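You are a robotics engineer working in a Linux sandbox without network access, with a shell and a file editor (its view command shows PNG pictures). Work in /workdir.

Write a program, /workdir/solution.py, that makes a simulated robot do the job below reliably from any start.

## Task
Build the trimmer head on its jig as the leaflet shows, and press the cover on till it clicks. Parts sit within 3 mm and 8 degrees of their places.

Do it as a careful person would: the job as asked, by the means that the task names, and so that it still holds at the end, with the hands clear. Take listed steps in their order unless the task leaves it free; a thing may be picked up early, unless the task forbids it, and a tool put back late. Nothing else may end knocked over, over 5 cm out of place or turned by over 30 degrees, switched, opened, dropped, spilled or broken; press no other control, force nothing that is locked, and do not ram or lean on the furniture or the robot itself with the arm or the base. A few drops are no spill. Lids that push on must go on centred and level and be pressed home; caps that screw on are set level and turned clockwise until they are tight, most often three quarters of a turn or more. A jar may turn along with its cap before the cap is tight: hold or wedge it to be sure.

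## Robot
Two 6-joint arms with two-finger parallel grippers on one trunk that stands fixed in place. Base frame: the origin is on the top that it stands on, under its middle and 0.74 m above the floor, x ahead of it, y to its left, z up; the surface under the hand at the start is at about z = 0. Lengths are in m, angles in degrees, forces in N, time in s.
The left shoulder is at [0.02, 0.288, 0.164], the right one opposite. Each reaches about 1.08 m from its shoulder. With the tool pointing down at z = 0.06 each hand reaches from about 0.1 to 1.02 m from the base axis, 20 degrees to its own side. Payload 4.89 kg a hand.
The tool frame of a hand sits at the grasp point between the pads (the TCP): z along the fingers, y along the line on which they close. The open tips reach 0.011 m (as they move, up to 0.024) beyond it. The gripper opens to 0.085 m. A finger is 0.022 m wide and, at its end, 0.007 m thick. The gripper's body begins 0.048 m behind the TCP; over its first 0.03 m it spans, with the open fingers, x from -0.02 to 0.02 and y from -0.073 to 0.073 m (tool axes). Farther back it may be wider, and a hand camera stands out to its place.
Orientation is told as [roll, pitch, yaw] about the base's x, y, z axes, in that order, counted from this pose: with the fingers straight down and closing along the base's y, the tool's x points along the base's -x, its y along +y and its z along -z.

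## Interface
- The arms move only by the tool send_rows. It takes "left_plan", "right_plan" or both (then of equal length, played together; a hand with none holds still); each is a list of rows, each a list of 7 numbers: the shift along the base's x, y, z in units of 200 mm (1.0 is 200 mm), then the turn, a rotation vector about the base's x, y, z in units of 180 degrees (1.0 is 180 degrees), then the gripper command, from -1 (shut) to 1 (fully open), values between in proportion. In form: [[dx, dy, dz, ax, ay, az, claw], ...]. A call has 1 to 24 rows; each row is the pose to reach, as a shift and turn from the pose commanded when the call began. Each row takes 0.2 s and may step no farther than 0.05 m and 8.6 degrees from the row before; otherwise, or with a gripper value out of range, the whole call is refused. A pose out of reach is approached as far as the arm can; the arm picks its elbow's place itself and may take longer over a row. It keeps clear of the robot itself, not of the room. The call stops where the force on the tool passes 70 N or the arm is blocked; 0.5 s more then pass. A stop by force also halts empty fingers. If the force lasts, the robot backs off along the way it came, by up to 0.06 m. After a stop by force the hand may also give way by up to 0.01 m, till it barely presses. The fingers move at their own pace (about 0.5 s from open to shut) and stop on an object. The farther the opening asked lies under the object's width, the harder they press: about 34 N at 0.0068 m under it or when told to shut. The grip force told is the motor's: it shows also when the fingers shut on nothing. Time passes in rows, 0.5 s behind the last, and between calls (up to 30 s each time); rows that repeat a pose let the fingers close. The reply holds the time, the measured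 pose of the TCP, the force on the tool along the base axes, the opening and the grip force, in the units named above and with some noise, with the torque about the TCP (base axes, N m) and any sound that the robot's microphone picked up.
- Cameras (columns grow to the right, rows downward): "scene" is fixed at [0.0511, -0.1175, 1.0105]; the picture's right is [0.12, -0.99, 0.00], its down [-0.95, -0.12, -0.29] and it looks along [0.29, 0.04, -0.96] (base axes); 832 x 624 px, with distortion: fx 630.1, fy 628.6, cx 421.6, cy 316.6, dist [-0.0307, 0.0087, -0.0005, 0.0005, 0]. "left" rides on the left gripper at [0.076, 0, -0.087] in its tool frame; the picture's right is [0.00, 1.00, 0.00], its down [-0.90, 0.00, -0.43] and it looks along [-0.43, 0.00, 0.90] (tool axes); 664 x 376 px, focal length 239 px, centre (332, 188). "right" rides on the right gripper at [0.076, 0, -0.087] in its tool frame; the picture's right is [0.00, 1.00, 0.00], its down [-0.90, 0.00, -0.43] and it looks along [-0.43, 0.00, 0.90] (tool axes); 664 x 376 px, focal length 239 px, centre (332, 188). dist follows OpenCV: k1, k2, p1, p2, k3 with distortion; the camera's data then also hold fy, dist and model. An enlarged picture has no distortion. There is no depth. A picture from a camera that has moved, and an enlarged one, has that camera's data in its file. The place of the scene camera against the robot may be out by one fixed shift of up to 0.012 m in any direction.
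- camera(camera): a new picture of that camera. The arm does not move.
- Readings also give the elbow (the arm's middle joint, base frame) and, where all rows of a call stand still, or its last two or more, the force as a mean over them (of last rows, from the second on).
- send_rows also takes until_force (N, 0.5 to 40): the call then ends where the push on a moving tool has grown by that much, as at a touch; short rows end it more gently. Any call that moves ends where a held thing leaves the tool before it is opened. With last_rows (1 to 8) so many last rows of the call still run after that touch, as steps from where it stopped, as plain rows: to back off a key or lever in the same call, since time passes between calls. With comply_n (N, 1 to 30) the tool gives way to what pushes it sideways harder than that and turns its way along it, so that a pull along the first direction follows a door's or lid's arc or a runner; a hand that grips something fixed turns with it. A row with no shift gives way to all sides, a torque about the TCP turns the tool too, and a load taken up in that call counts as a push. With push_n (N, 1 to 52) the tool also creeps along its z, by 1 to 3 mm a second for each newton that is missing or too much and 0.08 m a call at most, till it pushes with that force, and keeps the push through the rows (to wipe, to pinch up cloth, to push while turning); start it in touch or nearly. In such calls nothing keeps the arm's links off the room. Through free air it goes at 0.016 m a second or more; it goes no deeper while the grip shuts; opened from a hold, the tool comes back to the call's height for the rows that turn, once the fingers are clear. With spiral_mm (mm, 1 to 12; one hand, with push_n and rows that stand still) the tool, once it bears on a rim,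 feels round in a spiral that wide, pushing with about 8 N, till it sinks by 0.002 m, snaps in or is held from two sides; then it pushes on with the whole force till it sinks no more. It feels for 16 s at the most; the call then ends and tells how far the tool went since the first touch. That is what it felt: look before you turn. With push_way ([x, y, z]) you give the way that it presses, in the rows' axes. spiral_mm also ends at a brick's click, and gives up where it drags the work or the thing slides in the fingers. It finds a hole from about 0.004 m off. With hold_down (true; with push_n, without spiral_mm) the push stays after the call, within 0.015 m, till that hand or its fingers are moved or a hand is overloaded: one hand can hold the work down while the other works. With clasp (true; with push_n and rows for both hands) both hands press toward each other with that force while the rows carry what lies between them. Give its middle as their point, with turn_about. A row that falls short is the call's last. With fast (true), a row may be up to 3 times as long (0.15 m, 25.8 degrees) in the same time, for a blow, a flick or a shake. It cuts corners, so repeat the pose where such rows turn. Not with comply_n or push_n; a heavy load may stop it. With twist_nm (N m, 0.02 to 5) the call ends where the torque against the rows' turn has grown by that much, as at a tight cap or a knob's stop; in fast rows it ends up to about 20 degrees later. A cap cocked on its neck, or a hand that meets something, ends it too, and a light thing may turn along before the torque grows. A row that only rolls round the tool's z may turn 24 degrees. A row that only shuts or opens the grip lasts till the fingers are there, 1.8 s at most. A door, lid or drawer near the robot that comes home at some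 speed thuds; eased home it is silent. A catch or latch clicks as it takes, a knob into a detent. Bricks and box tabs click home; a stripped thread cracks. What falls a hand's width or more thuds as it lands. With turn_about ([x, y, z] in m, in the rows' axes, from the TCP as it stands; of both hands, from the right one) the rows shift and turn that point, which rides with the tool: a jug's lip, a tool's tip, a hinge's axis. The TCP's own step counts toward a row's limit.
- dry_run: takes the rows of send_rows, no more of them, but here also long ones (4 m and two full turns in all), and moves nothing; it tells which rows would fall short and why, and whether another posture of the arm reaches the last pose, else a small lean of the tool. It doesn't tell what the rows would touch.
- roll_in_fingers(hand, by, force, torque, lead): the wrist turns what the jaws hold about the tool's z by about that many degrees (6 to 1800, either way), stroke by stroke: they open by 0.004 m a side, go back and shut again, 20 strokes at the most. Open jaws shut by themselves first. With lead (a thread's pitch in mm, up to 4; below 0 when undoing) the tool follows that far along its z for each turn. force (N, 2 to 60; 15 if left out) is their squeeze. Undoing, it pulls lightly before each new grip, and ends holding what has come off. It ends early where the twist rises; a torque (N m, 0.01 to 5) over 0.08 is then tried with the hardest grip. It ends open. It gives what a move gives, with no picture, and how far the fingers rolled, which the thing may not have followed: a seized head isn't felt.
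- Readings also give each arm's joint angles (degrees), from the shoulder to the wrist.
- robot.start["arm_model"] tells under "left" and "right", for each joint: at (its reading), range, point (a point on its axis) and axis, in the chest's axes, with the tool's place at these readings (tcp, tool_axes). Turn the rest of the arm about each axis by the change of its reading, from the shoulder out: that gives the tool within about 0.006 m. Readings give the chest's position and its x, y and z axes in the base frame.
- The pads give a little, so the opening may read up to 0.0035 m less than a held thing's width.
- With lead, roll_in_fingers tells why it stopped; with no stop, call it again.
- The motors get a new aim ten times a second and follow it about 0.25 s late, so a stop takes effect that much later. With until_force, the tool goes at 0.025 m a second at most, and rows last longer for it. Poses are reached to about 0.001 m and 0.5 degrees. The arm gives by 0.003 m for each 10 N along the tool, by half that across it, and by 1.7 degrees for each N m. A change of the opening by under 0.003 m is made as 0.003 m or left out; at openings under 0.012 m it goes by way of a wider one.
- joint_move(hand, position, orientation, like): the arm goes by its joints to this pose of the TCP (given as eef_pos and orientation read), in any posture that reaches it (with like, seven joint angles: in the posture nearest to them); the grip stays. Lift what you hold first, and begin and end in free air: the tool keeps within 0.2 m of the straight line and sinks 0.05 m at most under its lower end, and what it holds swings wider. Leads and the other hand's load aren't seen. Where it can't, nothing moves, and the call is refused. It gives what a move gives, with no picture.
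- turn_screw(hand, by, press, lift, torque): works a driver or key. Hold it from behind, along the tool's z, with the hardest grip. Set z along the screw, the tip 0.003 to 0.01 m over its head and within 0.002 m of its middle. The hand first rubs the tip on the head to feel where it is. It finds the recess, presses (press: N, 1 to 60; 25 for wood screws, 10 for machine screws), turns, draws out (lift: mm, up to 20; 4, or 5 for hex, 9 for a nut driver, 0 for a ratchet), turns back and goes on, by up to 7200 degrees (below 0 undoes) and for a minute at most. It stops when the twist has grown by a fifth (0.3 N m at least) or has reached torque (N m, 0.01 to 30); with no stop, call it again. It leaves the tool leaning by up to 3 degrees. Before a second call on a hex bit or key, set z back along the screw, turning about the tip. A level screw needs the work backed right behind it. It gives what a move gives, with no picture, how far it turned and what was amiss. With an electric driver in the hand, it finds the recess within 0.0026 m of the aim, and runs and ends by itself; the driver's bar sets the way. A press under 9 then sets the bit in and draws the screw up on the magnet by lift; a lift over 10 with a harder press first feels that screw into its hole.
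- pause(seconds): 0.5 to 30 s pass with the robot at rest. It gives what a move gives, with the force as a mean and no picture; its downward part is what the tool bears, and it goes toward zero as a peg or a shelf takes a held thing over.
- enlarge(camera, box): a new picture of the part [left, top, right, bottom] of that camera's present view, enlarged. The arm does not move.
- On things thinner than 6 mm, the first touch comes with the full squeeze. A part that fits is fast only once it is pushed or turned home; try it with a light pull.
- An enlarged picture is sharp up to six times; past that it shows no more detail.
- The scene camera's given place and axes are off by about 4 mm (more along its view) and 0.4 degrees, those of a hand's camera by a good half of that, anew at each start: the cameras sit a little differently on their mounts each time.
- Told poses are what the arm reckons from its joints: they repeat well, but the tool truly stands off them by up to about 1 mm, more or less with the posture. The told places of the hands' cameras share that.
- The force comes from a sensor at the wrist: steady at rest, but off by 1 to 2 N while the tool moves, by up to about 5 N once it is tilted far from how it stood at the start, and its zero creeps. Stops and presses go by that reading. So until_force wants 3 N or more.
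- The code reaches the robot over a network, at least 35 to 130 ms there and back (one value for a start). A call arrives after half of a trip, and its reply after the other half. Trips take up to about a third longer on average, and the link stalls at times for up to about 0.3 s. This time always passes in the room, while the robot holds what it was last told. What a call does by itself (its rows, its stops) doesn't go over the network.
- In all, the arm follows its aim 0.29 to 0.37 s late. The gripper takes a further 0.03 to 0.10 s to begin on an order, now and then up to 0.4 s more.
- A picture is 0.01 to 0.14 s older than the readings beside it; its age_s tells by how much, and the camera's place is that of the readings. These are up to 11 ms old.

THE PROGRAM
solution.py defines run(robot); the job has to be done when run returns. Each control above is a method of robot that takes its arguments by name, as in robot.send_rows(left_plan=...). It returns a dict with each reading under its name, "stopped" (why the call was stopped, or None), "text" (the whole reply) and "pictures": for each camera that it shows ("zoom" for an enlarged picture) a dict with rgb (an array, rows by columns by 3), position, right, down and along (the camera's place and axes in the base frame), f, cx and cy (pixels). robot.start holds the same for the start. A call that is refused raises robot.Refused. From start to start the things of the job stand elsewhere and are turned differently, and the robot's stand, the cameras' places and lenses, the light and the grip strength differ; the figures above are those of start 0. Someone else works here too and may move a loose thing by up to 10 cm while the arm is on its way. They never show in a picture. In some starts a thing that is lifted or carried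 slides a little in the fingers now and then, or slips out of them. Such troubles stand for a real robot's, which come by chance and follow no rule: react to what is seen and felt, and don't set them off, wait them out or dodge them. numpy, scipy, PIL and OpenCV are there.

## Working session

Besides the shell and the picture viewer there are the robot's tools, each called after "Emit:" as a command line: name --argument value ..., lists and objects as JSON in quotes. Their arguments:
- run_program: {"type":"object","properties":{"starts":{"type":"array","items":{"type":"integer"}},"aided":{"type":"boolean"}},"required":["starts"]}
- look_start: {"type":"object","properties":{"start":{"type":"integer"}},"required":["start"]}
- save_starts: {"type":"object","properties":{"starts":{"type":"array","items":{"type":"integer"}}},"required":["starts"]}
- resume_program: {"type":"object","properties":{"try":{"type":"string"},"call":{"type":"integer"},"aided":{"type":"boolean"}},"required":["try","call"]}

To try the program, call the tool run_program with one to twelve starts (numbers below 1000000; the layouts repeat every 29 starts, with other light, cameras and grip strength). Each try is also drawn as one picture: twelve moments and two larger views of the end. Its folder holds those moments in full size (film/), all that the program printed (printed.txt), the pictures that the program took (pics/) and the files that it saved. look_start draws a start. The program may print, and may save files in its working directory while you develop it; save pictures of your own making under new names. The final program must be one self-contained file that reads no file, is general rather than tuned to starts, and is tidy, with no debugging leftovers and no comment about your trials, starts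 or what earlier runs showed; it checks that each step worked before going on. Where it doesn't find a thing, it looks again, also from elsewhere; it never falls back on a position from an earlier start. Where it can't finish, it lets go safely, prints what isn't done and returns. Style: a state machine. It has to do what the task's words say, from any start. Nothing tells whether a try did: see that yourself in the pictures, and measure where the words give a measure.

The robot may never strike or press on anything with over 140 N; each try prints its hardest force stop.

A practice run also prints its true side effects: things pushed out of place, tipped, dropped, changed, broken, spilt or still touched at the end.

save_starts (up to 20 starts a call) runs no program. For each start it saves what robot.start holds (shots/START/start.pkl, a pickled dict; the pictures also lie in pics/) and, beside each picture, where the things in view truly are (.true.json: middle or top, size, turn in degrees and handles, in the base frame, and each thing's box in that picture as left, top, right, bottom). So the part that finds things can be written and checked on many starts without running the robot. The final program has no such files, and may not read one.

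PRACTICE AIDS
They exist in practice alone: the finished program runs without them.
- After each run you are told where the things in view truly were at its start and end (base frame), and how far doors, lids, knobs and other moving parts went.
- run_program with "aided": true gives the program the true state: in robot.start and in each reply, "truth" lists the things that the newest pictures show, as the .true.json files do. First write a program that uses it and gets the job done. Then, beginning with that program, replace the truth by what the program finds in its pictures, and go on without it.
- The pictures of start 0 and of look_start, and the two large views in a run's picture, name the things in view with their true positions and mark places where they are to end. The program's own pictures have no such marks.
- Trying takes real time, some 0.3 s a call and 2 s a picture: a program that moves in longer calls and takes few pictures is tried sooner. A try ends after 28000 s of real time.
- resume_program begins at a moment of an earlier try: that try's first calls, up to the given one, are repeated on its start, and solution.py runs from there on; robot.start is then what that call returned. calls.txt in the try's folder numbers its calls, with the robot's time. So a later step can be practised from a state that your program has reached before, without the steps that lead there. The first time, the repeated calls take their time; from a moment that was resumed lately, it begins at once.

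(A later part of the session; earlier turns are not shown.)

```bash
cd /workdir && cat runs/008_start0/log.txt | cut -c1-230 | head -330
```

```text
   0.0 RISE housing left cpu 0
   1.1    l n1  at [545.4 132.9 350. ] rv[-0.  -0.1 -0.1] err[0.1 0.  0. ] w 85.1 F[-0.2 -0.2 -0.6]  
   2.2    r n2  at [ 613.8 -323.7  350.8] rv[ 0.  -0.1  0. ] err[-0.1 -0.1  0.8] w 85.1 F[-0.5 -0.1 -0.2]  
   2.2 SEARCH housing left cpu 0
   3.8    l n4  at [394.1 190.7 421.1] rv[-0.2 10.7 -0.1] err[-0.3  0.7  0.3] w 85.1 F[ 0.1 -0.2  0.2]  
   5.2    l n3  at [394.3 190.4 421. ] rv[-0.1 10.9 -0.1] err[-0.1  0.4  0.2] w 85.1 F[ 0.1 -0.2  0.1]  
   5.2    fit#0 calibrate fingers 0.93 mid[393.1 190.  422.7] lean 10.9 yaw 179.9 d[-2.6 -0.7 -3.1]
   7.4    r n6  at [ 392.9 -190.4  420.1] rv[-0.3 10.8 -0.1] err[-0.1 -0.3 -0.6] w 85.1 F[ 0.2 -0.1  0.3]  
   8.7    r n3  at [ 393.1 -190.1  421.2] rv[-0.1 11.   0. ] err[0.1 0.  0.5] w 85.1 F[ 0.3 -0.2  0.6]  
   8.7    fit#1 calibrate fingers 0.91 mid[ 393.7 -190.7  422.4] lean 10.9 yaw 179.6 d[-0.9 -0.2 -3.3]
   8.7    fit#2 identify jig 0.74 mid[376.1  -1.   28.4] lean 0.1 yaw -0.1 d[16.1  7.  -0.1]
   8.7    fit#3 identify housing 0.80 mid[445.6 158.1  29.9] lean 0.4 yaw 45.7 d[1.2 0.9 0. ]
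   8.7    fit#4 identify spool 0.79 mid[ 481.2 -147.7   26.9] lean 0.2 yaw 0.0 d[-1.   8.9  8.9]
   8.7    fit#5 identify spool 0.79 mid[ 481.2 -147.6   27. ] lean 0.2 yaw 0.0 d[ 1.9  2.  -0.9]
   8.7    fit#6 identify knob 0.11 mid[351.3 511.5  14.9] lean 11.8 yaw 0.1 d[-8.7 -8.6 -0.1]
   8.7    fit#7 identify knob 0.74 mid[ 319.  -285.5   26.6] lean 0.1 yaw 0.0 d[-2.  -3.4  1.7]
   8.7    fit#8 identify cover 0.77 mid[ 438.1 -319.2   21.5] lean 0.1 yaw 0.0 d[ -8.9 -10.2   8.5]
   8.7    fit#9 identify cover 0.77 mid[ 438.1 -319.2   21.6] lean 0.0 yaw 0.0 d[ -6.7 -12.5  -1.3]
   8.7    fit#10 identify spring 0.48 mid[241.2 -66.6   9.9] lean 0.4 yaw -117.1 d[-1.6 -1.8 -0.1]
   8.7    fit#11 identify spring 0.44 mid[243.1 -68.6  20. ] lean 1.7 yaw 119.6 d[-1.6 -1.4  0.1]
   8.7    fit#12 identify eyelet 0.71 mid[219.4  75.7  11.1] lean 0.3 yaw 25.3 d[2.8 1.1 0.1]
   8.7    fit#13 identify eyelet 0.47 mid[489.2 209.    5.4] lean 90.0 yaw 48.0 d[-6.1  8.4 -5.6]
   8.7    fit#14 identify eyelet 0.47 mid[486.  200.   15.3] lean 89.9 yaw 25.8 d[-6.2  7.1 -5.6]
   8.7    fit#15 identify eyelet 0.29 mid[476.5 173.2  56.4] lean 90.0 yaw 36.5 d[-2.8 11.9 -5.6]
   8.7 INSPECT housing left cpu 6
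  17.5    r n6  at [ 379.6 -399.8  329.7] rv[ 0.4 -0.1  0. ] err[-0.4  0.2 -0.3] w 85.1 F[-0.3 -0.4  0. ]  
  18.9    r n3  at [ 379.8 -399.8  329.7] rv[0.2 0.  0. ] err[-0.2  0.2 -0.3] w 85.1 F[-0.6 -0.2  0.3]  
  21.0    l n7  at [445.7 158.6 114.5] rv[0.2 0.3 0.2] err[ 0.1  0.5 -0.4] w 85.1 F[-0.1 -0.4  0.1]  
  22.3    l n3  at [445.5 158.4 114.7] rv[0.1 0.2 0.2] err[-0.1  0.3 -0.2] w 85.1 F[-0.3 -0.2  0.1]  
  22.3    fit#16 identify housing 0.74 mid[445.6 158.3  30.1] lean 0.1 yaw 45.7 d[-0.   0.1  0.2]
  22.3 GRASP housing left cpu 7
  22.3    grips [(np.float64(0.2), 'fit', 34, '[445.6 158.3  49.6] rv[  0.   -0.  -44.3]'), (np.float64(0.8), 'fit', 27, '[445.6 158.3  49.6] rv[  0.   -0.  -44.3]')]
  24.6    l n2  at [445.5 157.8 114.7] rv[0.1 0.2 0.2] err[-0.  -0.4 -0.2] w 34.4 F[-0.3 -0.2  0.2]  
  26.5    l n6  at [445.8 157.5  86.9] rv[  0.1   0.3 -44.7] err[ 0.2 -0.8  0.3] w 34.4 F[ 0.2 -0.2  0.4]  
  27.8    l n3  at [445.6 157.6  86.1] rv[ -0.1  -0.3 -44.1] err[ 0.  -0.7 -0.5] w 34.4 F[-0.4  0.   0.1]  
  27.8    fit#17 track housing 0.66 mid[445.3 156.9  29.9] lean 0.1 yaw 45.8 d[-0.3 -1.4 -0.2]
  29.1    l n1  at [444.8 156.4  86. ] rv[ -0.   -0.3 -44.1] err[-0.5 -0.5 -0.4] w 34.4 F[-0.1 -0.2  0.3]  
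  31.8    l n10 {'until_force': 6} at [445.7 156.7  49.4] rv[ -0.1  -0.3 -44.1] err[ 0.4 -0.2  0. ] w 34.4 F[-0.4  0.   0.8]  
  31.8    fit#18 track housing 0.64 mid[445.3 157.2  30.1] lean 0.1 yaw 45.7 d[0.  0.3 0.2]
  33.4    l n2  at [445.6 156.7  49.5] rv[ -0.   -0.3 -44.1] err[ 0.3 -0.2  0.1] w 14.1 F[-0.2 -0.5  0.7]  
  33.4 INSERT housing left cpu 7
  34.5    l n2  at [445.3 156.7 100.2] rv[ -0.1  -0.3 -44.1] err[ 0.  -0.2  0.2] w 14.1 F[-0.2  0.2 -1.5]  
  36.5    l n6  at [376.6  -1.   99.8] rv[ 0.  -0.2  0. ] err[-0.5  0.  -0.2] w 14.1 F[ 0.1  0.  -0.8]  
  37.8    l n3  at [377.7  -0.7  97.5] rv[-0.  -0.1 -0.1] err[ 0.6  0.3 -0.4] w 14.1 F[-0.2  0.2 -0.9]  
  37.8    fit#19 sight_load housing 0.66 mid[376.8  -0.4  77.9] lean 0.1 yaw 89.8 d[ 0.1  0.  -0.1]
  37.8    fit#20 track jig 0.74 mid[375.6   0.2  28.4] lean 0.2 yaw -0.1 d[-0.5  1.2 -0. ]
  39.2    l n1  at [376.7   0.3  98. ] rv[-0.  -0.1 -0.1] err[0.1 0.1 0.3] w 14.1 F[ 0.  -0.5 -0.8]  
  41.5    l n7 {'until_force': 6} at [377.   -0.2  77.5] rv[-0.  -0.2 -0.1] err[ 0.4 -0.4  3.8] w 14.1 F[-0.3 -0.4  0.9] stopped in row 7 (left hand): the force on the tool changed by as much as was asked; the commanded pose now l
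  41.5 RELEASE housing left cpu 8
  42.8    l n2  at [377.   -0.2  77.5] rv[-0.  -0.2 -0.1] err[0. 0. 0.] w 23.6 F[-0.2 -0.1  0.4]  
  43.8    l n1  at [376.5   0.2 114.1] rv[-0.1 -0.2 -0.1] err[-0.5  0.4  0.2] w 23.6 F[-0.1 -0.1 -0.5]  
  43.8 CHECK housing left cpu 8
  45.1    l n3  at [375.4  -0.1 142.5] rv[-0.  -0.2 -0.1] err[-0.6  0.1 -0.2] w 23.6 F[ 0.3  0.  -0.4]  
  46.6    l n2  at [375.7  -0.2 142.5] rv[-0.1  0.2 -0.1] err[-0.1 -0.  -0.1] w 85.1 F[-0.2 -0.5  0. ]  
  46.6    fit#21 track housing 0.68 mid[376.3  -0.1  58. ] lean 0.0 yaw 89.9 d[ 0.7 -0.3  0.2]
  46.6 ## the housing is in place
  46.6 INSPECT first eyelet left cpu 8
  48.8    l n6  at [219.6  76.   96.4] rv[-0.1  0.2  0. ] err[0.2 0.3 0.3] w 85.1 F[ 0.3 -0.1 -0.1]  
  48.8    fit#22 identify eyelet 0.83 mid[219.9  75.1  11.5] lean 0.3 yaw 25.1 d[ 0.4 -0.5  0.5]
  48.8 GRASP first eyelet left cpu 8
  48.8    grips [(np.float64(0.6), 'fit', 30, '[219.9  75.1  31. ] rv[  0.   -0.  -64.9]'), (np.float64(1.2), 'fit', 23, '[219.9  75.1  31. ] rv[  0.   -0.  -64.9]')]
  51.0    l n2  at [219.7  75.9  96.3] rv[-0.1  0.2  0. ] err[0.2 0.1 0.1] w 30.4 F[ 0.3 -0.3 -0.3]  
  53.5    l n9  at [219.7  75.6  83.3] rv[  0.1   0.  -64.8] err[-0.2  0.5 -0.4] w 30.4 F[-0.4 -0.1  0. ]  
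  54.8    l n3  at [219.6  75.6  58.9] rv[  0.2   0.1 -64.7] err[-0.3  0.5 -0.1] w 30.4 F[-0.3 -0.3  0.4]  
  54.8    fit#23 track eyelet 0.74 mid[218.7  73.8  11.7] lean 0.4 yaw 25.1 d[-1.1 -1.3  0.3]
  55.9    l n1  at [218.9  73.5  59.8] rv[  0.2   0.1 -64.7] err[ 0.2 -0.3  0.5] w 30.4 F[ 0.   0.2 -0.2]  
  58.2    l n8 {'until_force': 6} at [219.3  74.2  31.3] rv[  0.1   0.  -64.7] err[0.6 0.4 0.1] w 30.4 F[-0.3  0.   0.1]  
  58.2    fit#24 track eyelet 0.79 mid[218.7  73.9  11.7] lean 0.2 yaw 25.1 d[-0.   0.1 -0.1]
  59.9    l n2  at [219.3  74.1  31.4] rv[  0.1   0.  -65.2] err[0.6 0.3 0.2] w 10.1 F[ 0.1 -0.1  0.5]  
  59.9 INSERT first eyelet left cpu 8
  61.2    l n3  at [218.9  74.1 115.3] rv[  0.1   0.  -65.2] err[0.2 0.3 0.6] w 10.1 F[-0.2  0.1 -0.2]  
  63.8    l n9  at [378.5  43.5 116.2] rv[ 0.3 -0.1  0.3] err[ 0.9  0.1 -0.5] w 10.1 F[-0.5  0.2 -0.1]  
  65.1    l n3  at [377.2  43.2 116.9] rv[0.2 0.4 0.2] err[-0.4 -0.2  0.2] w 10.1 F[-0.7 -0.1 -0.2]  
  65.1    fit#25 sight_load eyelet 0.53 mid[376.5  43.7  95.7] lean 0.3 yaw 90.2 d[ 0.2 -0.  -2. ]
  65.1    fit#26 track housing 0.62 mid[376.    0.2  58.3] lean 0.2 yaw 90.0 d[-0.3  0.3  0.3]
  66.5    l n1  at [377.1  44.5 116.7] rv[-0.3  0.3  0.2] err[ 0.1  0.7 -0.1] w 10.1 F[-0.2 -0.1 -0.1]  
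  69.3    l n10 {'until_force': 6} at [377.3  44.   84.4] rv[-0.3  0.3  0.1] err[0.3 0.2 3.9] w 10.1 F[ 0.  -0.2  1.2] stopped in row 10 (left hand): the force on the tool changed by as much as was asked; the commanded pose now li
  69.3 RELEASE first eyelet left cpu 9
  70.6    l n2  at [377.3  44.   84.4] rv[-0.3  0.3  0.1] err[0. 0. 0.] w 19.9 F[-0.1  0.3  0.4]  
  71.5    l n1  at [376.7  44.  110.6] rv[-0.3  0.3  0.1] err[-0.6  0.   0.3] w 19.9 F[-0.1 -0.1 -0.6]  
  71.5 CHECK first eyelet left cpu 9
  72.9    l n3  at [376.3  43.9 147.6] rv[ 0.2 -0.2 -0.4] err[-0.   0.  -0.2] w 19.9 F[ 0.1 -0.3 -0.6]  
  74.4    l n2  at [375.5  43.6 147.5] rv[ 0.2 -0.2 -0.4] err[-0.8 -0.3 -0.2] w 85.1 F[ 0.4  0.  -0.6]  
  74.4    fit#27 track eyelet 0.69 mid[376.4  43.7  63.9] lean 0.1 yaw 89.9 d[ 0.4 -0.1  1. ]
  74.4 ## the first eyelet is in place
  74.4 INSPECT second eyelet left cpu 9
  76.8    l n7  at [485.7 200.2 100.1] rv[0.1 0.  0.1] err[-0.3  0.2 -0.2] w 85.1 F[-0.1 -0.5  0.1]  
  76.8    fit#28 identify eyelet 0.11 mid[494.6 215.9  11. ] lean 0.3 yaw 0.1 d[ 6.7 15.9  0. ]
  76.8    fit#29 identify eyelet 0.12 mid[489.7 216.1  20.9] lean 0.4 yaw 0.0 d[ 6.2 16.1  0. ]
  76.8 ## inspect: the second eyelet is not where it was
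  76.8 RECOVER second eyelet left cpu 10
  78.7    l n1  at [485.7 200.2 100.1] rv[0.1 0.  0.1] err[-0.2  0.1 -0.1] w 85.1 F[-0.3 -0.4  0.1]  
  78.7 SEARCH second eyelet left cpu 10
  81.2    l n8  at [392.4 189.6 423.2] rv[ 0.1 10.7  0.1] err[-0.2  0.2  0.6] w 85.1 F[ 0.3 -0.2 -0.1]  
  82.5    l n3  at [392.6 189.4 423. ] rv[ 0.2 10.9  0.1] err[-0.  -0.   0.4] w 85.1 F[ 0.2 -0.3 -0.2]  
  84.7    r n6  at [ 392.5 -189.8  422.2] rv[-0.  11.   0.1] err[-0.4 -0.2  0. ] w 85.1 F[-0.2 -0.5  0.4]  
  86.0    r n3  at [ 392.6 -189.7  422. ] rv[ 0.1 11.   0.1] err[-0.3 -0.1 -0.2] w 85.1 F[ 0.  -0.5  0.1]  
  86.0    fit#30 identify eyelet 0.73 mid[325.9 238.6  21. ] lean 0.7 yaw 176.3 d[-0.2 -0.5  0.1]
  86.0 INSPECT second eyelet left cpu 10
  88.8    r n6  at [ 379.5 -399.6  329.9] rv[0.2 0.1 0.2] err[-0.5  0.4 -0.1] w 85.1 F[ 0.3 -0.2  0.2]  
  90.1    r n3  at [ 379.7 -399.6  329.8] rv[-0.   0.1  0.2] err[-0.3  0.4 -0.2] w 85.1 F[0.2 0.  0.6]  
  92.5    l n8  at [325.7 238.6 105.7] rv[ 0.2  0.2 -0.3] err[-0.2  0.  -0.3] w 85.1 F[-0.1  0.1  0.6]  
  93.8    l n3  at [325.9 238.5 106.1] rv[ 0.2  0.1 -0.3] err[-0.  -0.1  0.1] w 85.1 F[-0.2 -0.1  0.5]  
  93.8    fit#31 identify eyelet 0.82 mid[325.6 238.3  21.4] lean 0.1 yaw -3.8 d[-0.3 -0.3  0.5]
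  93.8 GRASP second eyelet left cpu 11
  93.8    grips [(np.float64(1.0), 'fit', 30, '[325.6 238.3  40.9] rv[ 0.  -0.  86.2]'), (np.float64(1.2), 'fit', 30, '[325.6 238.3  40.9] rv[  0.    0.  -93.8]')]
  96.0    l n2  at [325.8 238.5 106. ] rv[-0.2  0.  -0.3] err[-0.1 -0.  -0. ] w 30.4 F[-0.1  0.   0.2]  
  99.1    l n12  at [325.9 238.4  83.8] rv[-0.2  0.  86.2] err[0.3 0.1 0.1] w 30.4 F[-0.1 -0.3  0.6]  
 100.5    l n3  at [325.8 238.3  68.9] rv[-0.2  0.  86. ] err[ 0.2 -0.   0. ] w 30.4 F[0.2 0.  0.4]  
 100.5    fit#32 track eyelet 0.74 mid[324.  239.9  21.5] lean 0.4 yaw -3.8 d[-1.6  1.5  0.1]
 101.5    l n1  at [324.  239.2  69. ] rv[-0.2  0.  86. ] err[ 0.  -0.7  0. ] w 30.4 F[-0.1  0.2  0.2]  
 103.8    l n8 {'until_force': 6} at [324.2 240.   41.1] rv[ 0.2 -0.2 86.4] err[0.2 0.1 0.1] w 30.4 F[0.  0.  0.3]  
 103.8    fit#33 track eyelet 0.71 mid[324.  240.   21.3] lean 0.5 yaw -3.8 d[-0.   0.1 -0.1]
 105.3    l n2  at [324.2 240.   41.1] rv[ 0.2 -0.2 86.4] err[0.2 0.1 0.1] w 10.1 F[-0.2  0.   0.5]  
 105.3 INSERT second eyelet left cpu 11
 106.7    l n3  at [323.7 239.9 119. ] rv[ 0.3 -0.2 86.4] err[-0.3  0.  -0.2] w 10.1 F[ 0.1  0.  -0.6]  
 109.8    l n12  at [377.5 -43.6 119.2] rv[0.3 0.  0.3] err[-0.2 -0.2  0. ] w 10.1 F[ 0.1  0.3 -0.2]  
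 111.1    l n3  at [377.7 -43.6 117.1] rv[ 0.2 -0.1  0.4] err[-0.  -0.2 -0.1] w 10.1 F[-0.2  0.5 -0.2]  
 111.1    fit#34 sight_load eyelet 0.61 mid[376.4 -43.3  97.3] lean 0.3 yaw -89.6 d[ 0.1 -0.  -0.2]
 111.1    fit#35 track housing 0.60 mid[376.4  -0.1  58.4] lean 0.2 yaw 90.0 d[ 0.3 -0.3  0.1]
 112.5    l n1  at [377.7 -43.5 117.1] rv[-0.3 -0.1 -0.1] err[-0.1  0.2 -0.1] w 10.1 F[ 0.1  0.2 -0.1]  
 115.3    l n10 {'until_force': 6} at [377.6 -43.4  82.7] rv[-0.3 -0.1 -0.1] err[-0.2  0.3  3.6] w 10.1 F[-0.1  0.   0.9] stopped in row 10 (left hand): the force on the tool changed by as much as was asked; the commanded pose now
 115.3 RELEASE second eyelet left cpu 11
 116.7    l n2  at [377.5 -43.4  82.6] rv[-0.3 -0.1 -0.1] err[-0.1  0.  -0.1] w 19.9 F[-0.1  0.2  0.3]  
 117.6    l n1  at [378.  -43.  109.7] rv[-0.3 -0.1 -0.1] err[ 0.4  0.4 -0.4] w 19.9 F[-0.2 -0.3 -0.4]  
 117.6 CHECK second eyelet left cpu 11
 118.9    l n3  at [376.1 -43.3 148. ] rv[ 0.2 -0.1 -0.1] err[-0.   0.2  0.4] w 19.9 F[-0.1 -0.2 -0.6]  
 120.7    l n2  at [376.1 -43.3 147.9] rv[ 0.2 -0.1 -0.1] err[-0.   0.1  0.2] w 85.1 F[-0.1 -0.1 -0.5]  
 120.7    fit#36 track eyelet 0.76 mid[375.9 -43.4  63.9] lean 0.3 yaw 89.8 d[-0.4  0.3  0.9]
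 120.7 ## the second eyelet is in place
 120.7 INSPECT spring left cpu 11
 124.2    l n13  at [379.9 399.5 330.4] rv[ 0.3 -0.  -0.1] err[-0.1 -0.5  0.4] w 85.1 F[ 0.3 -0.3 -0.4]  
 127.4    r n12  at [240.9 -66.1  95.1] rv[-0.   0.1  0.2] err[-0.3  0.5  0.2] w 85.1 F[-0.3 -0.8  0.1]  
 127.4    fit#37 identify spring 0.53 mid[241.  -66.3   9.9] lean 0.2 yaw -55.5 d[-0.2  0.3 -0.1]
 127.4    fit#38 identify spring 0.44 mid[236.7 -65.9  19.7] lean 2.2 yaw -113.1 d[-0.1  0.7 -0.2]
 127.4 GRASP spring right cpu 13
 127.4    grips [(np.float64(0.8), 'fit', 41, '[241.  -66.3  30.2] rv[ 0. -0. -0.]'), (np.float64(1.4), 'fit', 34, '[241.  -66.3  30.2] rv[ 0. -0. -0.]')]
 130.0    r n2  at [241.  -66.1  95.1] rv[-0.   0.1  0.2] err[-0.1  0.3  0.1] w 40.9 F[-0.3 -0.5 -0.1]  
 130.9    r n1  at [241.1 -65.9  82.6] rv[-0.   0.1  0.2] err[0.1 0.4 0. ] w 40.9 F[ 0.2 -0.7  0.2]  
 132.3    r n3  at [241.1 -66.   55.5] rv[-0.   0.1  0.2] err[0.1 0.3 0.1] w 40.9 F[ 0.3 -0.5  0.3]  
 132.3    fit#39 track spring 0.55 mid[240.2 -66.3  10.1] lean 0.3 yaw -121.5 d[-0.7 -0.1  0.2]
 133.5    r n1  at [240.4 -66.1  55.5] rv[-0.   0.1  0.2] err[ 0.2  0.2 -0.1] w 40.9 F[ 0.4 -0.8  0.3]  
 135.6    r n7 {'until_force': 6} at [240.1 -65.9  30.4] rv[-0.   0.1  0.2] err[-0.1  0.4  0. ] w 40.9 F[ 0.1 -0.4  0.9]  
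 135.6    fit#40 track spring 0.53 mid[240.2 -66.3  10.2] lean 0.5 yaw -125.6 d[0.  0.  0.1]
 137.3    r n2  at [240.2 -65.9  30.6] rv[ 0.   0.1 -0.3] err[-0.   0.4  0.2] w 20.7 F[ 0.1 -0.4  1. ]  
 137.3 INSERT spring right cpu 13
 138.7    r n3  at [240.2 -66.8 118. ] rv[ 0.   0.1 -0.3] err[-0.  -0.5  0.2] w 20.7 F[-0.1 -1.1 -0.5]  
 141.1    r n8  at [376.4  -0.2 119.3] rv[-0.2  0.3 -0.3] err[-0.2 -0.  -0.5] w 20.7 F[-0.2 -0.6 -0.3]  
 141.1    fit#41 sight_load spring 0.50 mid[377.6  -0.7  96.6] lean 1.0 yaw -126.2 d[ 1.1 -0.  -2.4]
 141.1    fit#42 track housing 0.54 mid[375.8  -0.7  58. ] lean 0.2 yaw 90.5 d[-0.5 -0.5 -0.4]
 142.5    r n1  at [374.2  -0.6 119.3] rv[-0.1 -0.7  0.2] err[-0.2 -0.  -0.3] w 20.7 F[ 0.5 -0.8  0.2]  
 146.0    r n13 {'until_force': 6} at [374.7  -0.4  72.7] rv[-0.1 -0.6  0.7] err[0.3 0.2 2.2] w 20.7 F[ 0.1 -0.6  0.2] stopped in row 13 (right hand): the force on the tool changed by as much as was asked; the commanded pose now l
 146.0 RELEASE spring right cpu 13
 147.4    r n2  at [374.7  -0.4  72.7] rv[-0.1 -0.6  0.7] err[0. 0. 0.] w 30.8 F[-0.2 -0.5  0.1]  
 148.3    r n1  at [374.7  -0.7  95.5] rv[-0.1 -0.6  0.7] err[ 0.  -0.3  0.3] w 30.8 F[ 0.  -0.5 -0.3]  
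 148.3 CHECK spring right cpu 13
 149.2    r n1  at [374.5  -0.5 111.6] rv[-0.1 -0.6  0.7] err[-0.2 -0.  -0.1] w 30.8 F[ 0.2 -0.6  0. ]  
 150.6    r n3  at [376.1  -0.3 135.4] rv[-0.2  0.2 -0.2] err[0.  0.1 0.2] w 30.8 F[ 0.  -0.3  0.3]  
< truncated lines 159-174 >
...1  -0.1 -45.1] err[ 0.6  0.5 -0.2] w 41.2 F[ 0.  -0.7  0.2]  
 164.4    r n5 {'until_force': 6} at [374.7  -1.1  78.2] rv[ -0.1  -0.1 -45. ] err[-0.4  0.4  0.5] w 41.2 F[0.2 0.  0.2]  
 164.4    fit#47 track spring 0.47 mid[375.3  -1.3  52. ] lean 2.1 yaw -122.8 d[0.2 0.2 0. ]
 166.2    r n2  at [374.7  -1.1  78.3] rv[ -0.1  -0.1 -45. ] err[-0.4  0.4  0.6] w 20.7 F[ 0.3 -0.5  0.1]  
 166.2 INSERT spring right cpu 16
 167.4    r n2  at [374.3  -1.3 123.4] rv[ -0.2  -0.  -45.1] err[-0.8  0.2  0.2] w 20.7 F[ 0.  -0.2  0. ]  
 169.5    r n7  at [376.8  -1.1 124.9] rv[-0.3  1.8  0.4] err[ 0.2 -0.6 -0.3] w 20.7 F[ 0.  -0.7 -0.3]  
 170.8    r n3  at [376.6  -0.3 125.5] rv[-0.3  1.7  0.3] err[-0.   0.2  0.3] w 20.7 F[-0.4 -0.6 -0.2]  
 170.8    fit#48 sight_load spring 0.51 mid[375.5  -0.5 100.1] lean 1.8 yaw -77.5 d[-0.6  0.   0.5]
 170.8    fit#49 track housing 0.53 mid[375.4  -0.7  58. ] lean 0.2 yaw 89.8 d[-0.4 -0.   0. ]
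 172.2    r n1  at [376.3  -0.2 125.5] rv[-0.1  0.2 -0.2] err[0.3 0.6 0.2] w 20.7 F[-0.3  0.  -0.2]  
 175.8    r n13 {'until_force': 6} at [376.7  -0.5  78.2] rv[-0.  -0.2 -0.2] err[0.7 0.3 4.7] w 20.7 F[-0.1 -0.3  0.3] stopped in row 13 (right hand): the force on the tool changed by as much as was asked; the commanded pose now l
 175.8 RELEASE spring right cpu 16
 177.2    r n2  at [375.8  -0.5  78.1] rv[-0.  -0.2 -0.2] err[-0.9  0.  -0.1] w 30.8 F[ 0.3 -0.2  0.1]  
 178.1    r n1  at [375.3  -1.   97.7] rv[-0.  -0.2 -0.2] err[-1.4 -0.5  0.1] w 30.8 F[ 0.  -0.3 -0.1]  
 178.1 CHECK spring right cpu 16
 179.0    r n1  at [376.2  -0.6 111.8] rv[-0.  -0.3 -0.2] err[-0.1  0.1  0.1] w 30.8 F[-0.4 -0.3 -0.6]  
 180.4    r n3  at [375.9  -0.7 137.7] rv[-0.1  0.3 -0.2] err[-0.3 -0.2  0. ] w 30.8 F[ 0.1 -0.2 -0.3]  
 181.9    r n2  at [375.9  -0.6 137.6] rv[-0.1  0.3 -0.2] err[-0.2 -0.1 -0.1] w 85.1 F[ 0.2 -0.1 -0.3]  
 181.9    fit#50 track spring 0.54 mid[376.9  -0.7  52. ] lean 1.2 yaw -30.2 d[1.4 0.  0. ]
 181.9 ## the spring is in place
 181.9 INSPECT spool right cpu 16
 184.5    r n7  at [ 481.1 -148.3  111.9] rv[-0.1  0.3 -0.2] err[-0.1 -0.6  0. ] w 85.1 F[ 0.3 -0.3  0.1]  
 184.5    fit#51 identify spool 0.74 mid[ 481.6 -147.2   27.8] lean 0.2 yaw -0.0 d[-3.5  0.5  9.8]
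 184.5    fit#52 identify spool 0.74 mid[ 481.6 -147.2   27.9] lean 0.2 yaw 0.0 d[ 0.8  0.5 -0. ]
 184.5 GRASP spool right cpu 17
 184.5    grips [(np.float64(0.0), 'fit', 52, '[ 481.6 -147.2   58.4] rv[ 0. -0.  0.]'), (np.float64(0.0), 'fit', 52, '[ 481.6 -147.2   58.4] rv[-0. -0. 15.]')]
 186.3    r n2  at [ 481.  -148.1  111.9] rv[-0.1  0.3 -0.2] err[-0.2 -0.2  0. ] w 52.4 F[ 0.2 -0.3  0.3]  
 187.7    r n3  at [ 481.4 -147.2   81.6] rv[-0.1  0.  -0.2] err[-0.2 -0.   0.2] w 52.4 F[-0.2 -0.5  0.6]  
 187.7    fit#53 track spool 0.70 mid[ 481.6 -147.1   28. ] lean 0.2 yaw 0.0 d[-0.   0.1  0.1]
 188.8    r n1  at [ 481.4 -147.2   81.6] rv[-0.1  0.  -0.2] err[-0.2 -0.1  0. ] w 52.4 F[-0.3 -0.4  0.6]  
 190.7    r n6 {'until_force': 6} at [ 481.4 -147.3   58. ] rv[-0.1  0.1 -0.2] err[-0.2 -0.2 -0.5] w 52.4 F[-0.2 -0.4  0.2]  
 190.7    fit#54 track spool 0.71 mid[ 481.4 -147.1   27.9] lean 0.2 yaw -0.0 d[-0.2  0.  -0.1]
 192.3    r n2  at [ 481.4 -147.2   58.4] rv[0.1 0.1 0.1] err[-0.2 -0.1 -0.1] w 31.9 F[-0.3 -0.3  0.4]  
 192.3 INSERT spool right cpu 17
 193.7    r n3  at [ 481.4 -147.2  136. ] rv[0.1 0.1 0.1] err[-0.2 -0.1 -0.1] w 31.9 F[-0.4 -0.6 -1.4]  
 196.2    r n9  at [375.5  -0.8 136. ] rv[ 0.3  0.5 -0.4] err[-0.1 -0.1 -0.1] w 31.9 F[ 0.2 -0.2 -0.9]  
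 196.2    fit#55 sight_load spool 0.66 mid[375.4  -0.8 105.7] lean 0.2 yaw -0.3 d[-0.  -0.  -0.3]
 196.2    fit#56 track housing 0.57 mid[375.4  -0.6  57.9] lean 0.1 yaw 89.9 d[-0.   0.1 -0. ]
 197.6    r n1  at [375.6  -0.9 135.9] rv[ 0.3  0.4 -0.4] err[ 0.  -0.1 -0.2] w 31.9 F[-0.3 -0.3 -0.6]  
 200.7    r n11 {'until_force': 6} at [375.1  -0.7  97.5] rv[ 0.3 -0.1 -0.4] err[-0.5  0.1  4.2] w 31.9 F[ 0.1 -0.4  0.8] stopped in row 11 (right hand): the force on the tool changed by as much as was asked; the commanded pose no
 200.7 RELEASE spool right cpu 17
 202.0    r n2  at [375.1  -0.7  97.4] rv[ 0.3 -0.1 -0.4] err[ 0.   0.  -0.1] w 42.0 F[-0.4 -0.5  0.2]  
 202.9    r n1  at [375.6  -0.7 119.4] rv[ 0.3 -0.1 -0.4] err[ 0.5  0.  -0.4] w 42.0 F[ 0.  -0.5 -0.6]  
 202.9 CHECK spool right cpu 17
 204.2    r n3  at [375.3  -0.7 152.5] rv[-0.1  0.2  0.1] err[ 0.2 -0.1  0.3] w 42.0 F[ 0.1 -0.4  0.2]  
 205.8    r n2  at [375.3  -0.7 152.4] rv[-0.1  0.2  0.1] err[ 0.1 -0.1  0.1] w 85.1 F[-0.1 -0.5  0.1]  
 205.8    fit#57 track spool 0.73 mid[375.7  -1.1  66.9] lean 0.4 yaw 89.9 d[ 0.3 -0.5 -0.1]
 205.8 ## the spool is in place
 205.8 INSPECT knob right cpu 18
 208.6    r n9  at [ 318.8 -285.4  111.3] rv[-0.1  0.2  0.1] err[-0.2  0.1 -0.3] w 85.1 F[-0.4 -0.1  0.1]  
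 208.6    fit#58 identify knob 0.69 mid[ 318.6 -285.5   24.9] lean 0.1 yaw 0.0 d[-1.1 -0.   0. ]
 208.6 GRASP knob right cpu 18
 208.6    grips [(np.float64(0.0), 'fit', 62, '[ 318.6 -285.5   39.3] rv[-0.  0. -0.]'), (np.float64(0.1), 'fit', 62, '[ 318.6 -285.5   39.3] rv[-0.  0. 15.]')]
 210.4    r n2  at [ 318.9 -285.4  111.3] rv[-0.1  0.2  0.1] err[-0.   0.1 -0.2] w 61.9 F[-0.2 -0.2 -0.1]  
 211.4    r n1  at [ 319.1 -285.4   78.7] rv[-0.1  0.3  0.1] err[0.5 0.1 0.1] w 61.9 F[-0.2 -0.8 -0.3]  
 212.7    r n3  at [ 318.8 -285.5   71. ] rv[ 0.  -0.2  0.1] err[ 0.2  0.  -0.1] w 61.9 F[-0.7 -0.4  0.1]  
 212.7    fit#59 track knob 0.73 mid[ 318.6 -285.3   25.1] lean 0.1 yaw 0.0 d[0.  0.2 0.1]
 213.8    r n1  at [ 318.7 -285.5   71. ] rv[ 0.  -0.2  0.1] err[ 0.1 -0.2 -0.3] w 61.9 F[-0.5 -0.5  0.2]  
 216.1    r n8 {'until_force': 6} at [ 318.9 -285.4   39.3] rv[ 0.  -0.2  0.1] err[ 0.3 -0.1 -0.1] w 61.9 F[ 0.2 -0.3  0.2]  
 216.1    fit#60 track knob 0.71 mid[ 318.5 -285.3   24.9] lean 0.1 yaw -0.0 d[-0.1 -0.  -0.2]
 218.3    r n2  at [ 318.8 -285.4   39.5] rv[ 0.  -0.2  0.1] err[ 0.2 -0.1  0.1] w 42.0 F[ 0.2 -0.3  0.3]  
 218.3 INSERT knob right cpu 18
 219.7    r n3  at [ 319.  -285.2  125.7] rv[-0.1  0.2  0. ] err[0.4 0.1 0.3] w 42.0 F[ 0.1 -0.2 -0.4]  
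 222.8    r n12  at [376.1  -1.2 127.4] rv[ 0.  -0.3  0. ] err[-0.2 -0.1  0. ] w 42.0 F[-0.2 -0.7 -0.3]  
 222.8    fit#61 sight_load knob 0.67 mid[375.6  -1.5 112.5] lean 0.2 yaw 0.0 d[ 0.   0.  -0.1]
 222.8    fit#62 track spool 0.66 mid[375.6  -0.9  66.8] lean 0.5 yaw 89.9 d[-0.1  0.2 -0.1]
 224.2    r n1  at [376.1  -1.3 127.5] rv[ 0.  -0.3  0. ] err[-0.1 -0.4  0.1] w 42.0 F[ 0.  -0.6 -0.2]  
 226.6    r n8 {'until_force': 6} at [376.   -0.6 102.5] rv[ 0.  -0.4  0. ] err[-0.2  0.3  4.7] w 42.0 F[-0.1 -0.1  0.8] stopped in row 8 (right hand): the force on the tool changed by as much as was asked; the commanded pose now 
 226.6 RELEASE knob right cpu 18
 227.9    r n2  at [376.   -0.6 102.5] rv[ 0.  -0.4  0. ] err[0. 0. 0.] w 52.1 F[-0.1  0.1  0.3]  
 228.8    r n1  at [376.2  -0.5 132.7] rv[ 0.1 -0.1  0. ] err[0.2 0.1 0. ] w 52.1 F[ 0.1 -0.2 -0.1]  
 228.8 CHECK knob right cpu 19
 230.2    r n3  at [375.3  -0.4 173.3] rv[0.1 0.  0. ] err[-0.1  0.2  0.3] w 52.1 F[ 0.2 -0.2 -0.3]  
 231.5    r n2  at [375.4  -0.4 173.2] rv[0.1 0.  0. ] err[0.  0.1 0.1] w 85.1 F[ 0.  -0.3 -0.5]  
 231.5    fit#63 track knob 0.66 mid[375.8  -1.   87.9] lean 0.1 yaw 89.9 d[ 0.4 -0.1  0.6]
 231.5 ## the knob is in place
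 231.5 INSPECT cover right cpu 19
 234.5    r n10  at [ 437.8 -319.3  106.1] rv[0.1 0.  0. ] err[-0.3 -0.1 -0.4] w 85.1 F[-0.4  0.   0.4]  
 234.5    fit#64 identify cover 0.72 mid[ 437.6 -318.3   22.6] lean 0.2 yaw -0.0 d[-4.3  0.9  9.6]
 234.5    fit#65 identify cover 0.72 mid[ 437.6 -318.3   22.6] lean 0.2 yaw 0.0 d[ 0.1  1.  -0.3]
 234.5 GRASP cover right cpu 19
 234.5    grips [(np.float64(0.0), 'fit', 77, '[ 437.6 -318.3   42.8] rv[-0. -0. -0.]'), (np.float64(0.0), 'fit', 77, '[ 437.6 -318.3   42.8] rv[-0. -0. 15.]')]
 236.4    r n2  at [ 437.9 -319.3  106.1] rv[0.1 0.  0.1] err[-0.1 -0.  -0.3] w 77.1 F[-0.2  0.   0.3]  
 237.4    r n1  at [ 438.4 -318.2   73.9] rv[ 0.1  0.1 -0. ] err[ 0.8  0.1 -0.2] w 77.1 F[ 0.  -0.5  0.8]  
 238.7    r n3  at [ 438.  -318.4   67.1] rv[0.1 0.  0. ] err[ 0.4 -0.1 -0.3] w 77.1 F[-0.1 -0.4  0. ]  
 238.7    fit#66 track cover 0.72 mid[ 437.3 -318.2   22.5] lean 0.2 yaw -0.0 d[-0.3  0.1 -0.1]
 239.8    r n1  at [ 437.9 -318.3   67.1] rv[0.1 0.  0.1] err[ 0.6 -0.1 -0.2] w 77.1 F[ 0.2 -0.4  0. ]  
 242.0    r n7 {'until_force': 6} at [ 437.6 -318.1   42.9] rv[0.1 0.  0. ] err[0.3 0.1 0.2] w 77.1 F[ 0.4 -0.3  0.1]  
 242.0    fit#67 track cover 0.70 mid[ 437.5 -318.4   22.8] lean 0.2 yaw -0.0 d[ 0.1 -0.2  0.3]
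 244.2    r n2  at [ 437.6 -318.1   43.2] rv[0.1 0.  0. ] err[0.3 0.1 0.5] w 56.8 F[-0.1 -0.5 -0.2]  
 244.2 INSERT cover right cpu 19
 245.9    r n4  at [ 437.3 -318.2  144.2] rv[0.  0.2 0. ] err[-0.   0.   0.4] w 14.1 F[ 0.1 -0.7 -0.6] stopped in row 4 (right hand): the held thing left the tool; the commanded pose is now the measured one 
 245.9 ## insert: the cover slipped out of the fingers
 245.9 RECOVER cover right cpu 19
 246.9    r n1  at [ 437.5 -318.1  144.3] rv[0.  0.3 0. ] err[0.2 0.1 0.1] w 0.0 F[-0.3 -0.9 -0.3]  
 246.9 SEARCH cover right cpu 19
 249.1    r n7  at [ 392.1 -189.7  421.9] rv[-0.3 10.8  0.1] err[-0.8 -0.1 -0.3] w 0.0 F[-0.2 -0.4  0.7]  
 250.4    r n3  at [ 392.5 -189.9  421.9] rv[-0.  11.   0.2] err[-0.4 -0.3 -0.3] w 0.0 F[ 0.3 -0.3  0.5]  
 252.2    r n2  at [ 392.5 -189.9  421.9] rv[-0.  10.9  0.2] err[-0.3 -0.2 -0.2] w 84.7 F[ 0.  -0.3  0.5]  
 254.2    l n6  at [392.1 189.1 422.8] rv[ 0.1 10.8 -0.2] err[-0.5 -0.3  0.2] w 85.1 F[-0.2  0.2 -0.1]  
 255.5    l n3  at [393.1 189.5 422.7] rv[-0.1 10.8 -0.2] err[0.5 0.1 0.1] w 85.1 F[-0.3  0.4  0. ]  
 255.5    fit#68 identify cover 0.76 mid[ 435.8 -321.6   21.5] lean 0.1 yaw 0.0 d[-10.   -9.3   8.5]
 255.5    fit#69 identify cover 0.77 mid[ 435.8 -321.5   21.6] lean 0.1 yaw 0.0 d[ -7.9 -11.6  -1.3]
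 255.5 INSPECT cover right cpu 20
 258.5    l n6  at [380.1 399.4 330.3] rv[ 0.2  0.1 -0.1] err[ 0.1 -0.6  0.3] w 85.1 F[-0.4 -0.9  0.3]  
 259.8    l n3  at [380.2 399.3 330.8] rv[ 0.1  0.1 -0.1] err[ 0.2 -0.7  0.8] w 85.1 F[-0.5 -0.3 -0.1]  
 262.2    r n8  at [ 435.5 -321.4  107.3] rv[ 0.2  0.2 -0. ] err[-0.3  0.1  0.7] w 84.7 F[ 0.4 -0.7 -0.2]  
 263.6    r n3  at [ 435.7 -321.1  106.3] rv[0. 0. 0.] err[-0.1  0.4 -0.3] w 84.7 F[-0.3 -0.4  0.2]  
 263.6    fit#70 identify cover 0.72 mid[ 435.5 -320.5   22.4] lean 0.2 yaw 0.0 d[-4.1  1.   9.4]
 263.6    fit#71 identify cover 0.72 mid[ 435.5 -320.5   22.4] lean 0.2 yaw 0.0 d[ 0.3  1.  -0.5]
 263.6 GRASP cover right cpu 20
 263.6    grips [(np.float64(0.0), 'fit', 77, '[ 435.5 -320.5   42.6] rv[-0. -0. -0.]'), (np.float64(0.0), 'fit', 77, '[ 435.5 -320.5   42.6] rv[-0. -0. 15.]')]
 265.4    r n2  at [ 435.7 -321.1  106.3] rv[0. 0. 0.] err[-0.   0.3 -0.2] w 76.8 F[-0.3 -0.5  0. ]  
 266.3    r n1  at [ 435.5 -320.4   74.1] rv[0.  0.1 0. ] err[-0.   0.1 -0.1] w 76.8 F[ 0.2 -0.3 -0.1]  
 267.6    r n3  at [ 435.6 -320.5   67.4] rv[0. 0. 0.] err[0.1 0.  0.2] w 76.8 F[-0.1 -0.1  0.5]  
 267.6    fit#72 track cover 0.73 mid[ 435.4 -320.7   22.6] lean 0.2 yaw 0.0 d[-0.1 -0.2  0.2]
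 268.8    r n1  at [ 435.6 -320.5   67.4] rv[0. 0. 0.] err[0.2 0.2 0. ] w 76.8 F[-0.3 -0.4  0.2]  
 270.9    r n7 {'until_force': 6} at [ 435.7 -320.3   43. ] rv[0. 0. 0.] err[0.3 0.4 0.2] w 76.8 F[-0.9 -0.2 -0.2]  
 270.9    fit#73 track cover 0.71 mid[ 435.3 -320.7   22.8] lean 0.2 yaw -0.0 d[-0.1  0.   0.2]
 273.1    r n2  at [ 435.6 -320.2   43.1] rv[0. 0. 0.] err[0.2 0.5 0.3] w 56.8 F[-1.1 -0.2  1.1]  
 273.1 INSERT cover right cpu 21
 274.9    r n4  at [ 435.  -321.2  144.1] rv[ 0.  -0.1  0. ] err[-0.4 -0.5  0.2] w 12.7 F[-0.1 -0.5 -0.7] stopped in row 4 (right hand): the held thing left the tool; the commanded pose is now the measured one ['heard: thud']
 274.9 ## insert: the cover slipped out of the fingers
 274.9 RECOVER cover right cpu 21
 275.9    r n1  at [ 435.  -321.1  144. ] rv[ 0.  -0.1  0. ] err[ 0.   0.1 -0.1] w 0.0 F[ 0.3 -0.5 -0.3]  
 275.9 SEARCH cover right cpu 21
 278.1    r n7  at [ 392.7 -189.7  421.9] rv[-0.1 10.9  0.1] err[-0.2 -0.1 -0.3] w 0.0 F[ 0.4 -0.2  0.1]  
 279.5    r n3  at [ 392.8 -189.6  422. ] rv[-0.  11.1  0.1] err[-0.1  0.  -0.2] w 0.0 F[ 0.3 -0.2  0.2]  
 281.2    r n2  at [ 392.8 -189.7  421.9] rv[-0.  11.1  0.1] err[-0.  -0.1 -0.2] w 85.1 F[ 0.2 -0.2  0.2]  
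 283.3    l n6  at [392.3 189.6 422.7] rv[ 0.  11.  -0.2] err[-0.3  0.2  0.1] w 85.1 F[-0.4  0.2 -0.1]  
 284.7    l n3  at [392.2 189.3 422.8] rv[ 0.  11.  -0.2] err[-0.4 -0.1  0.2] w 85.1 F[-0.1  0.   0.2]  
 284.7    fit#74 identify cover 0.69 mid[ 436.1 -336.4   20. ] lean 9.4 yaw 0.1 d[-0.3 -4.9  7. ]
 284.7    fit#75 identify cover 0.69 mid[ 436.1 -336.4   20.1] lean 9.4 yaw 0.1 d[ 1.7 -7.6 -2.8]
 284.7 INSPECT cover right cpu 22
 287.6    l n6  at [379.5 399.2 329.8] rv[-0.1  0.3  0. ] err[-0.5 -0.8 -0.2] w 85.1 F[-0.1 -0.6  0. ]  
 288.9    l n3  at [379.7 399.3 329.9] rv[ 0.2  0.3 -0. ] err[-0.3 -0.7 -0.1] w 85.1 F[-0.3 -1.   0.4]  
 291.3    r n8  at [ 435.8 -336.3  105.8] rv[0.3 0.3 0.2] err[-0.3  0.1  0.7] w 85.1 F[ 0.1 -1.   0.2]  
 292.6    r n3  at [ 435.8 -336.2  105.6] rv[0.2 0.2 0.2] err[-0.3  0.2  0.5] w 85.1 F[ 0.  -0.6  0.1]  
 292.6    fit#76 identify cover 0.70 mid[ 435.6 -335.6   21.1] lean 9.2 yaw 0.0 d[-3.6  0.7  8.1]
 292.6    fit#77 identify cover 0.70 mid[ 435.6 -335.6   21.1] lean 9.2 yaw 0.0 d[ 0.8  0.8 -1.8]
 292.6 GRASP cover right cpu 22
 292.6    grips [(np.float64(0.0), 'fit', 77, '[ 435.5 -338.9   41. ] rv[ 9.2 -0.2  0. ]'), (np.float64(0.0), 'fit', 77, '[ 435.5 -338.9   41. ] rv[  9.2   1.  -15. ]')]
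 294.3    r n2  at [ 435.8 -336.1  105.6] rv[-0.3  0.2 -0.3] err[-0.2  0.2  0.4] w 77.1 F[-0.1 -1.   0.5]  
 295.4    r n2  at [ 435.9 -338.7   81.7] rv[ 9.  -0.6 -0.3] err[0.4 0.2 0.5] w 77.1 F[-0.2 -0.7  0.3]  
 296.8    r n3  at [ 436.  -338.9   75.9] rv[ 9.4 -0.  -0.3] err[ 0.5 -0.   0.5] w 77.1 F[ 0.4 -0.3 -0.2]  
 296.8    fit#78 track cover 0.68 mid[ 435.6 -335.4   21.3] lean 9.2 yaw 0.0 d[0.  0.2 0.2]
 297.9    r n1  at [ 436.  -338.9   75.9] rv[ 9.4 -0.  -0.3] err[ 0.4 -0.2  0.3] w 77.1 F[ 0.2 -0.2 -0.3]  
 300.5    r n9 {'until_force': 6} at [ 435.8 -339.1   40.9] rv[ 8.9 -0.1  0.2] err[ 0.2 -0.4 -0.3] w 77.1 F[ 0.1 -0.6  0.3]  
 300.5    fit#79 track cover 0.67 mid[ 435.5 -335.5   21.1] lean 9.2 yaw 0.0 d[-0.1 -0.1 -0.1]
 302.7    r n2  at [ 435.7 -339.1   41. ] rv[ 8.9 -0.1  0.2] err[ 0.1 -0.4 -0.2] w 56.8 F[ 0.  -0.6  0.5]  
 302.7 INSERT cover right cpu 22
 304.2    r n4  at [ 435.5 -338.9  143. ] rv[ 8.9 -0.1  0.2] err[-0.1 -0.2 -0.1] w 56.8 F[ 0.5  0.2 -0.9]  
 307.4    r n12  at [375.4  -0.1 142.5] rv[-0.5  0.   0. ] err[-0.5  0.4 -0.6] w 56.8 F[-0.1 -0.5 -0.2]  
 308.7    r n3  at [375.6  -0.7 141.2] rv[-0.4  0.   0. ] err[-0.3 -0.2 -0.7] w 56.8 F[-0.3 -0.6 -0.2]  
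 308.7    fit#80 sight_load cover 0.59 mid[375.   -1.  121.2] lean 0.9 yaw -0.2 d[ 0.  -0.   0.1]
 308.7    fit#81 track housing 0.46 mid[375.2  -0.6  57.8] lean 0.1 yaw 89.9 d[-0.1 -0.  -0.1]
```

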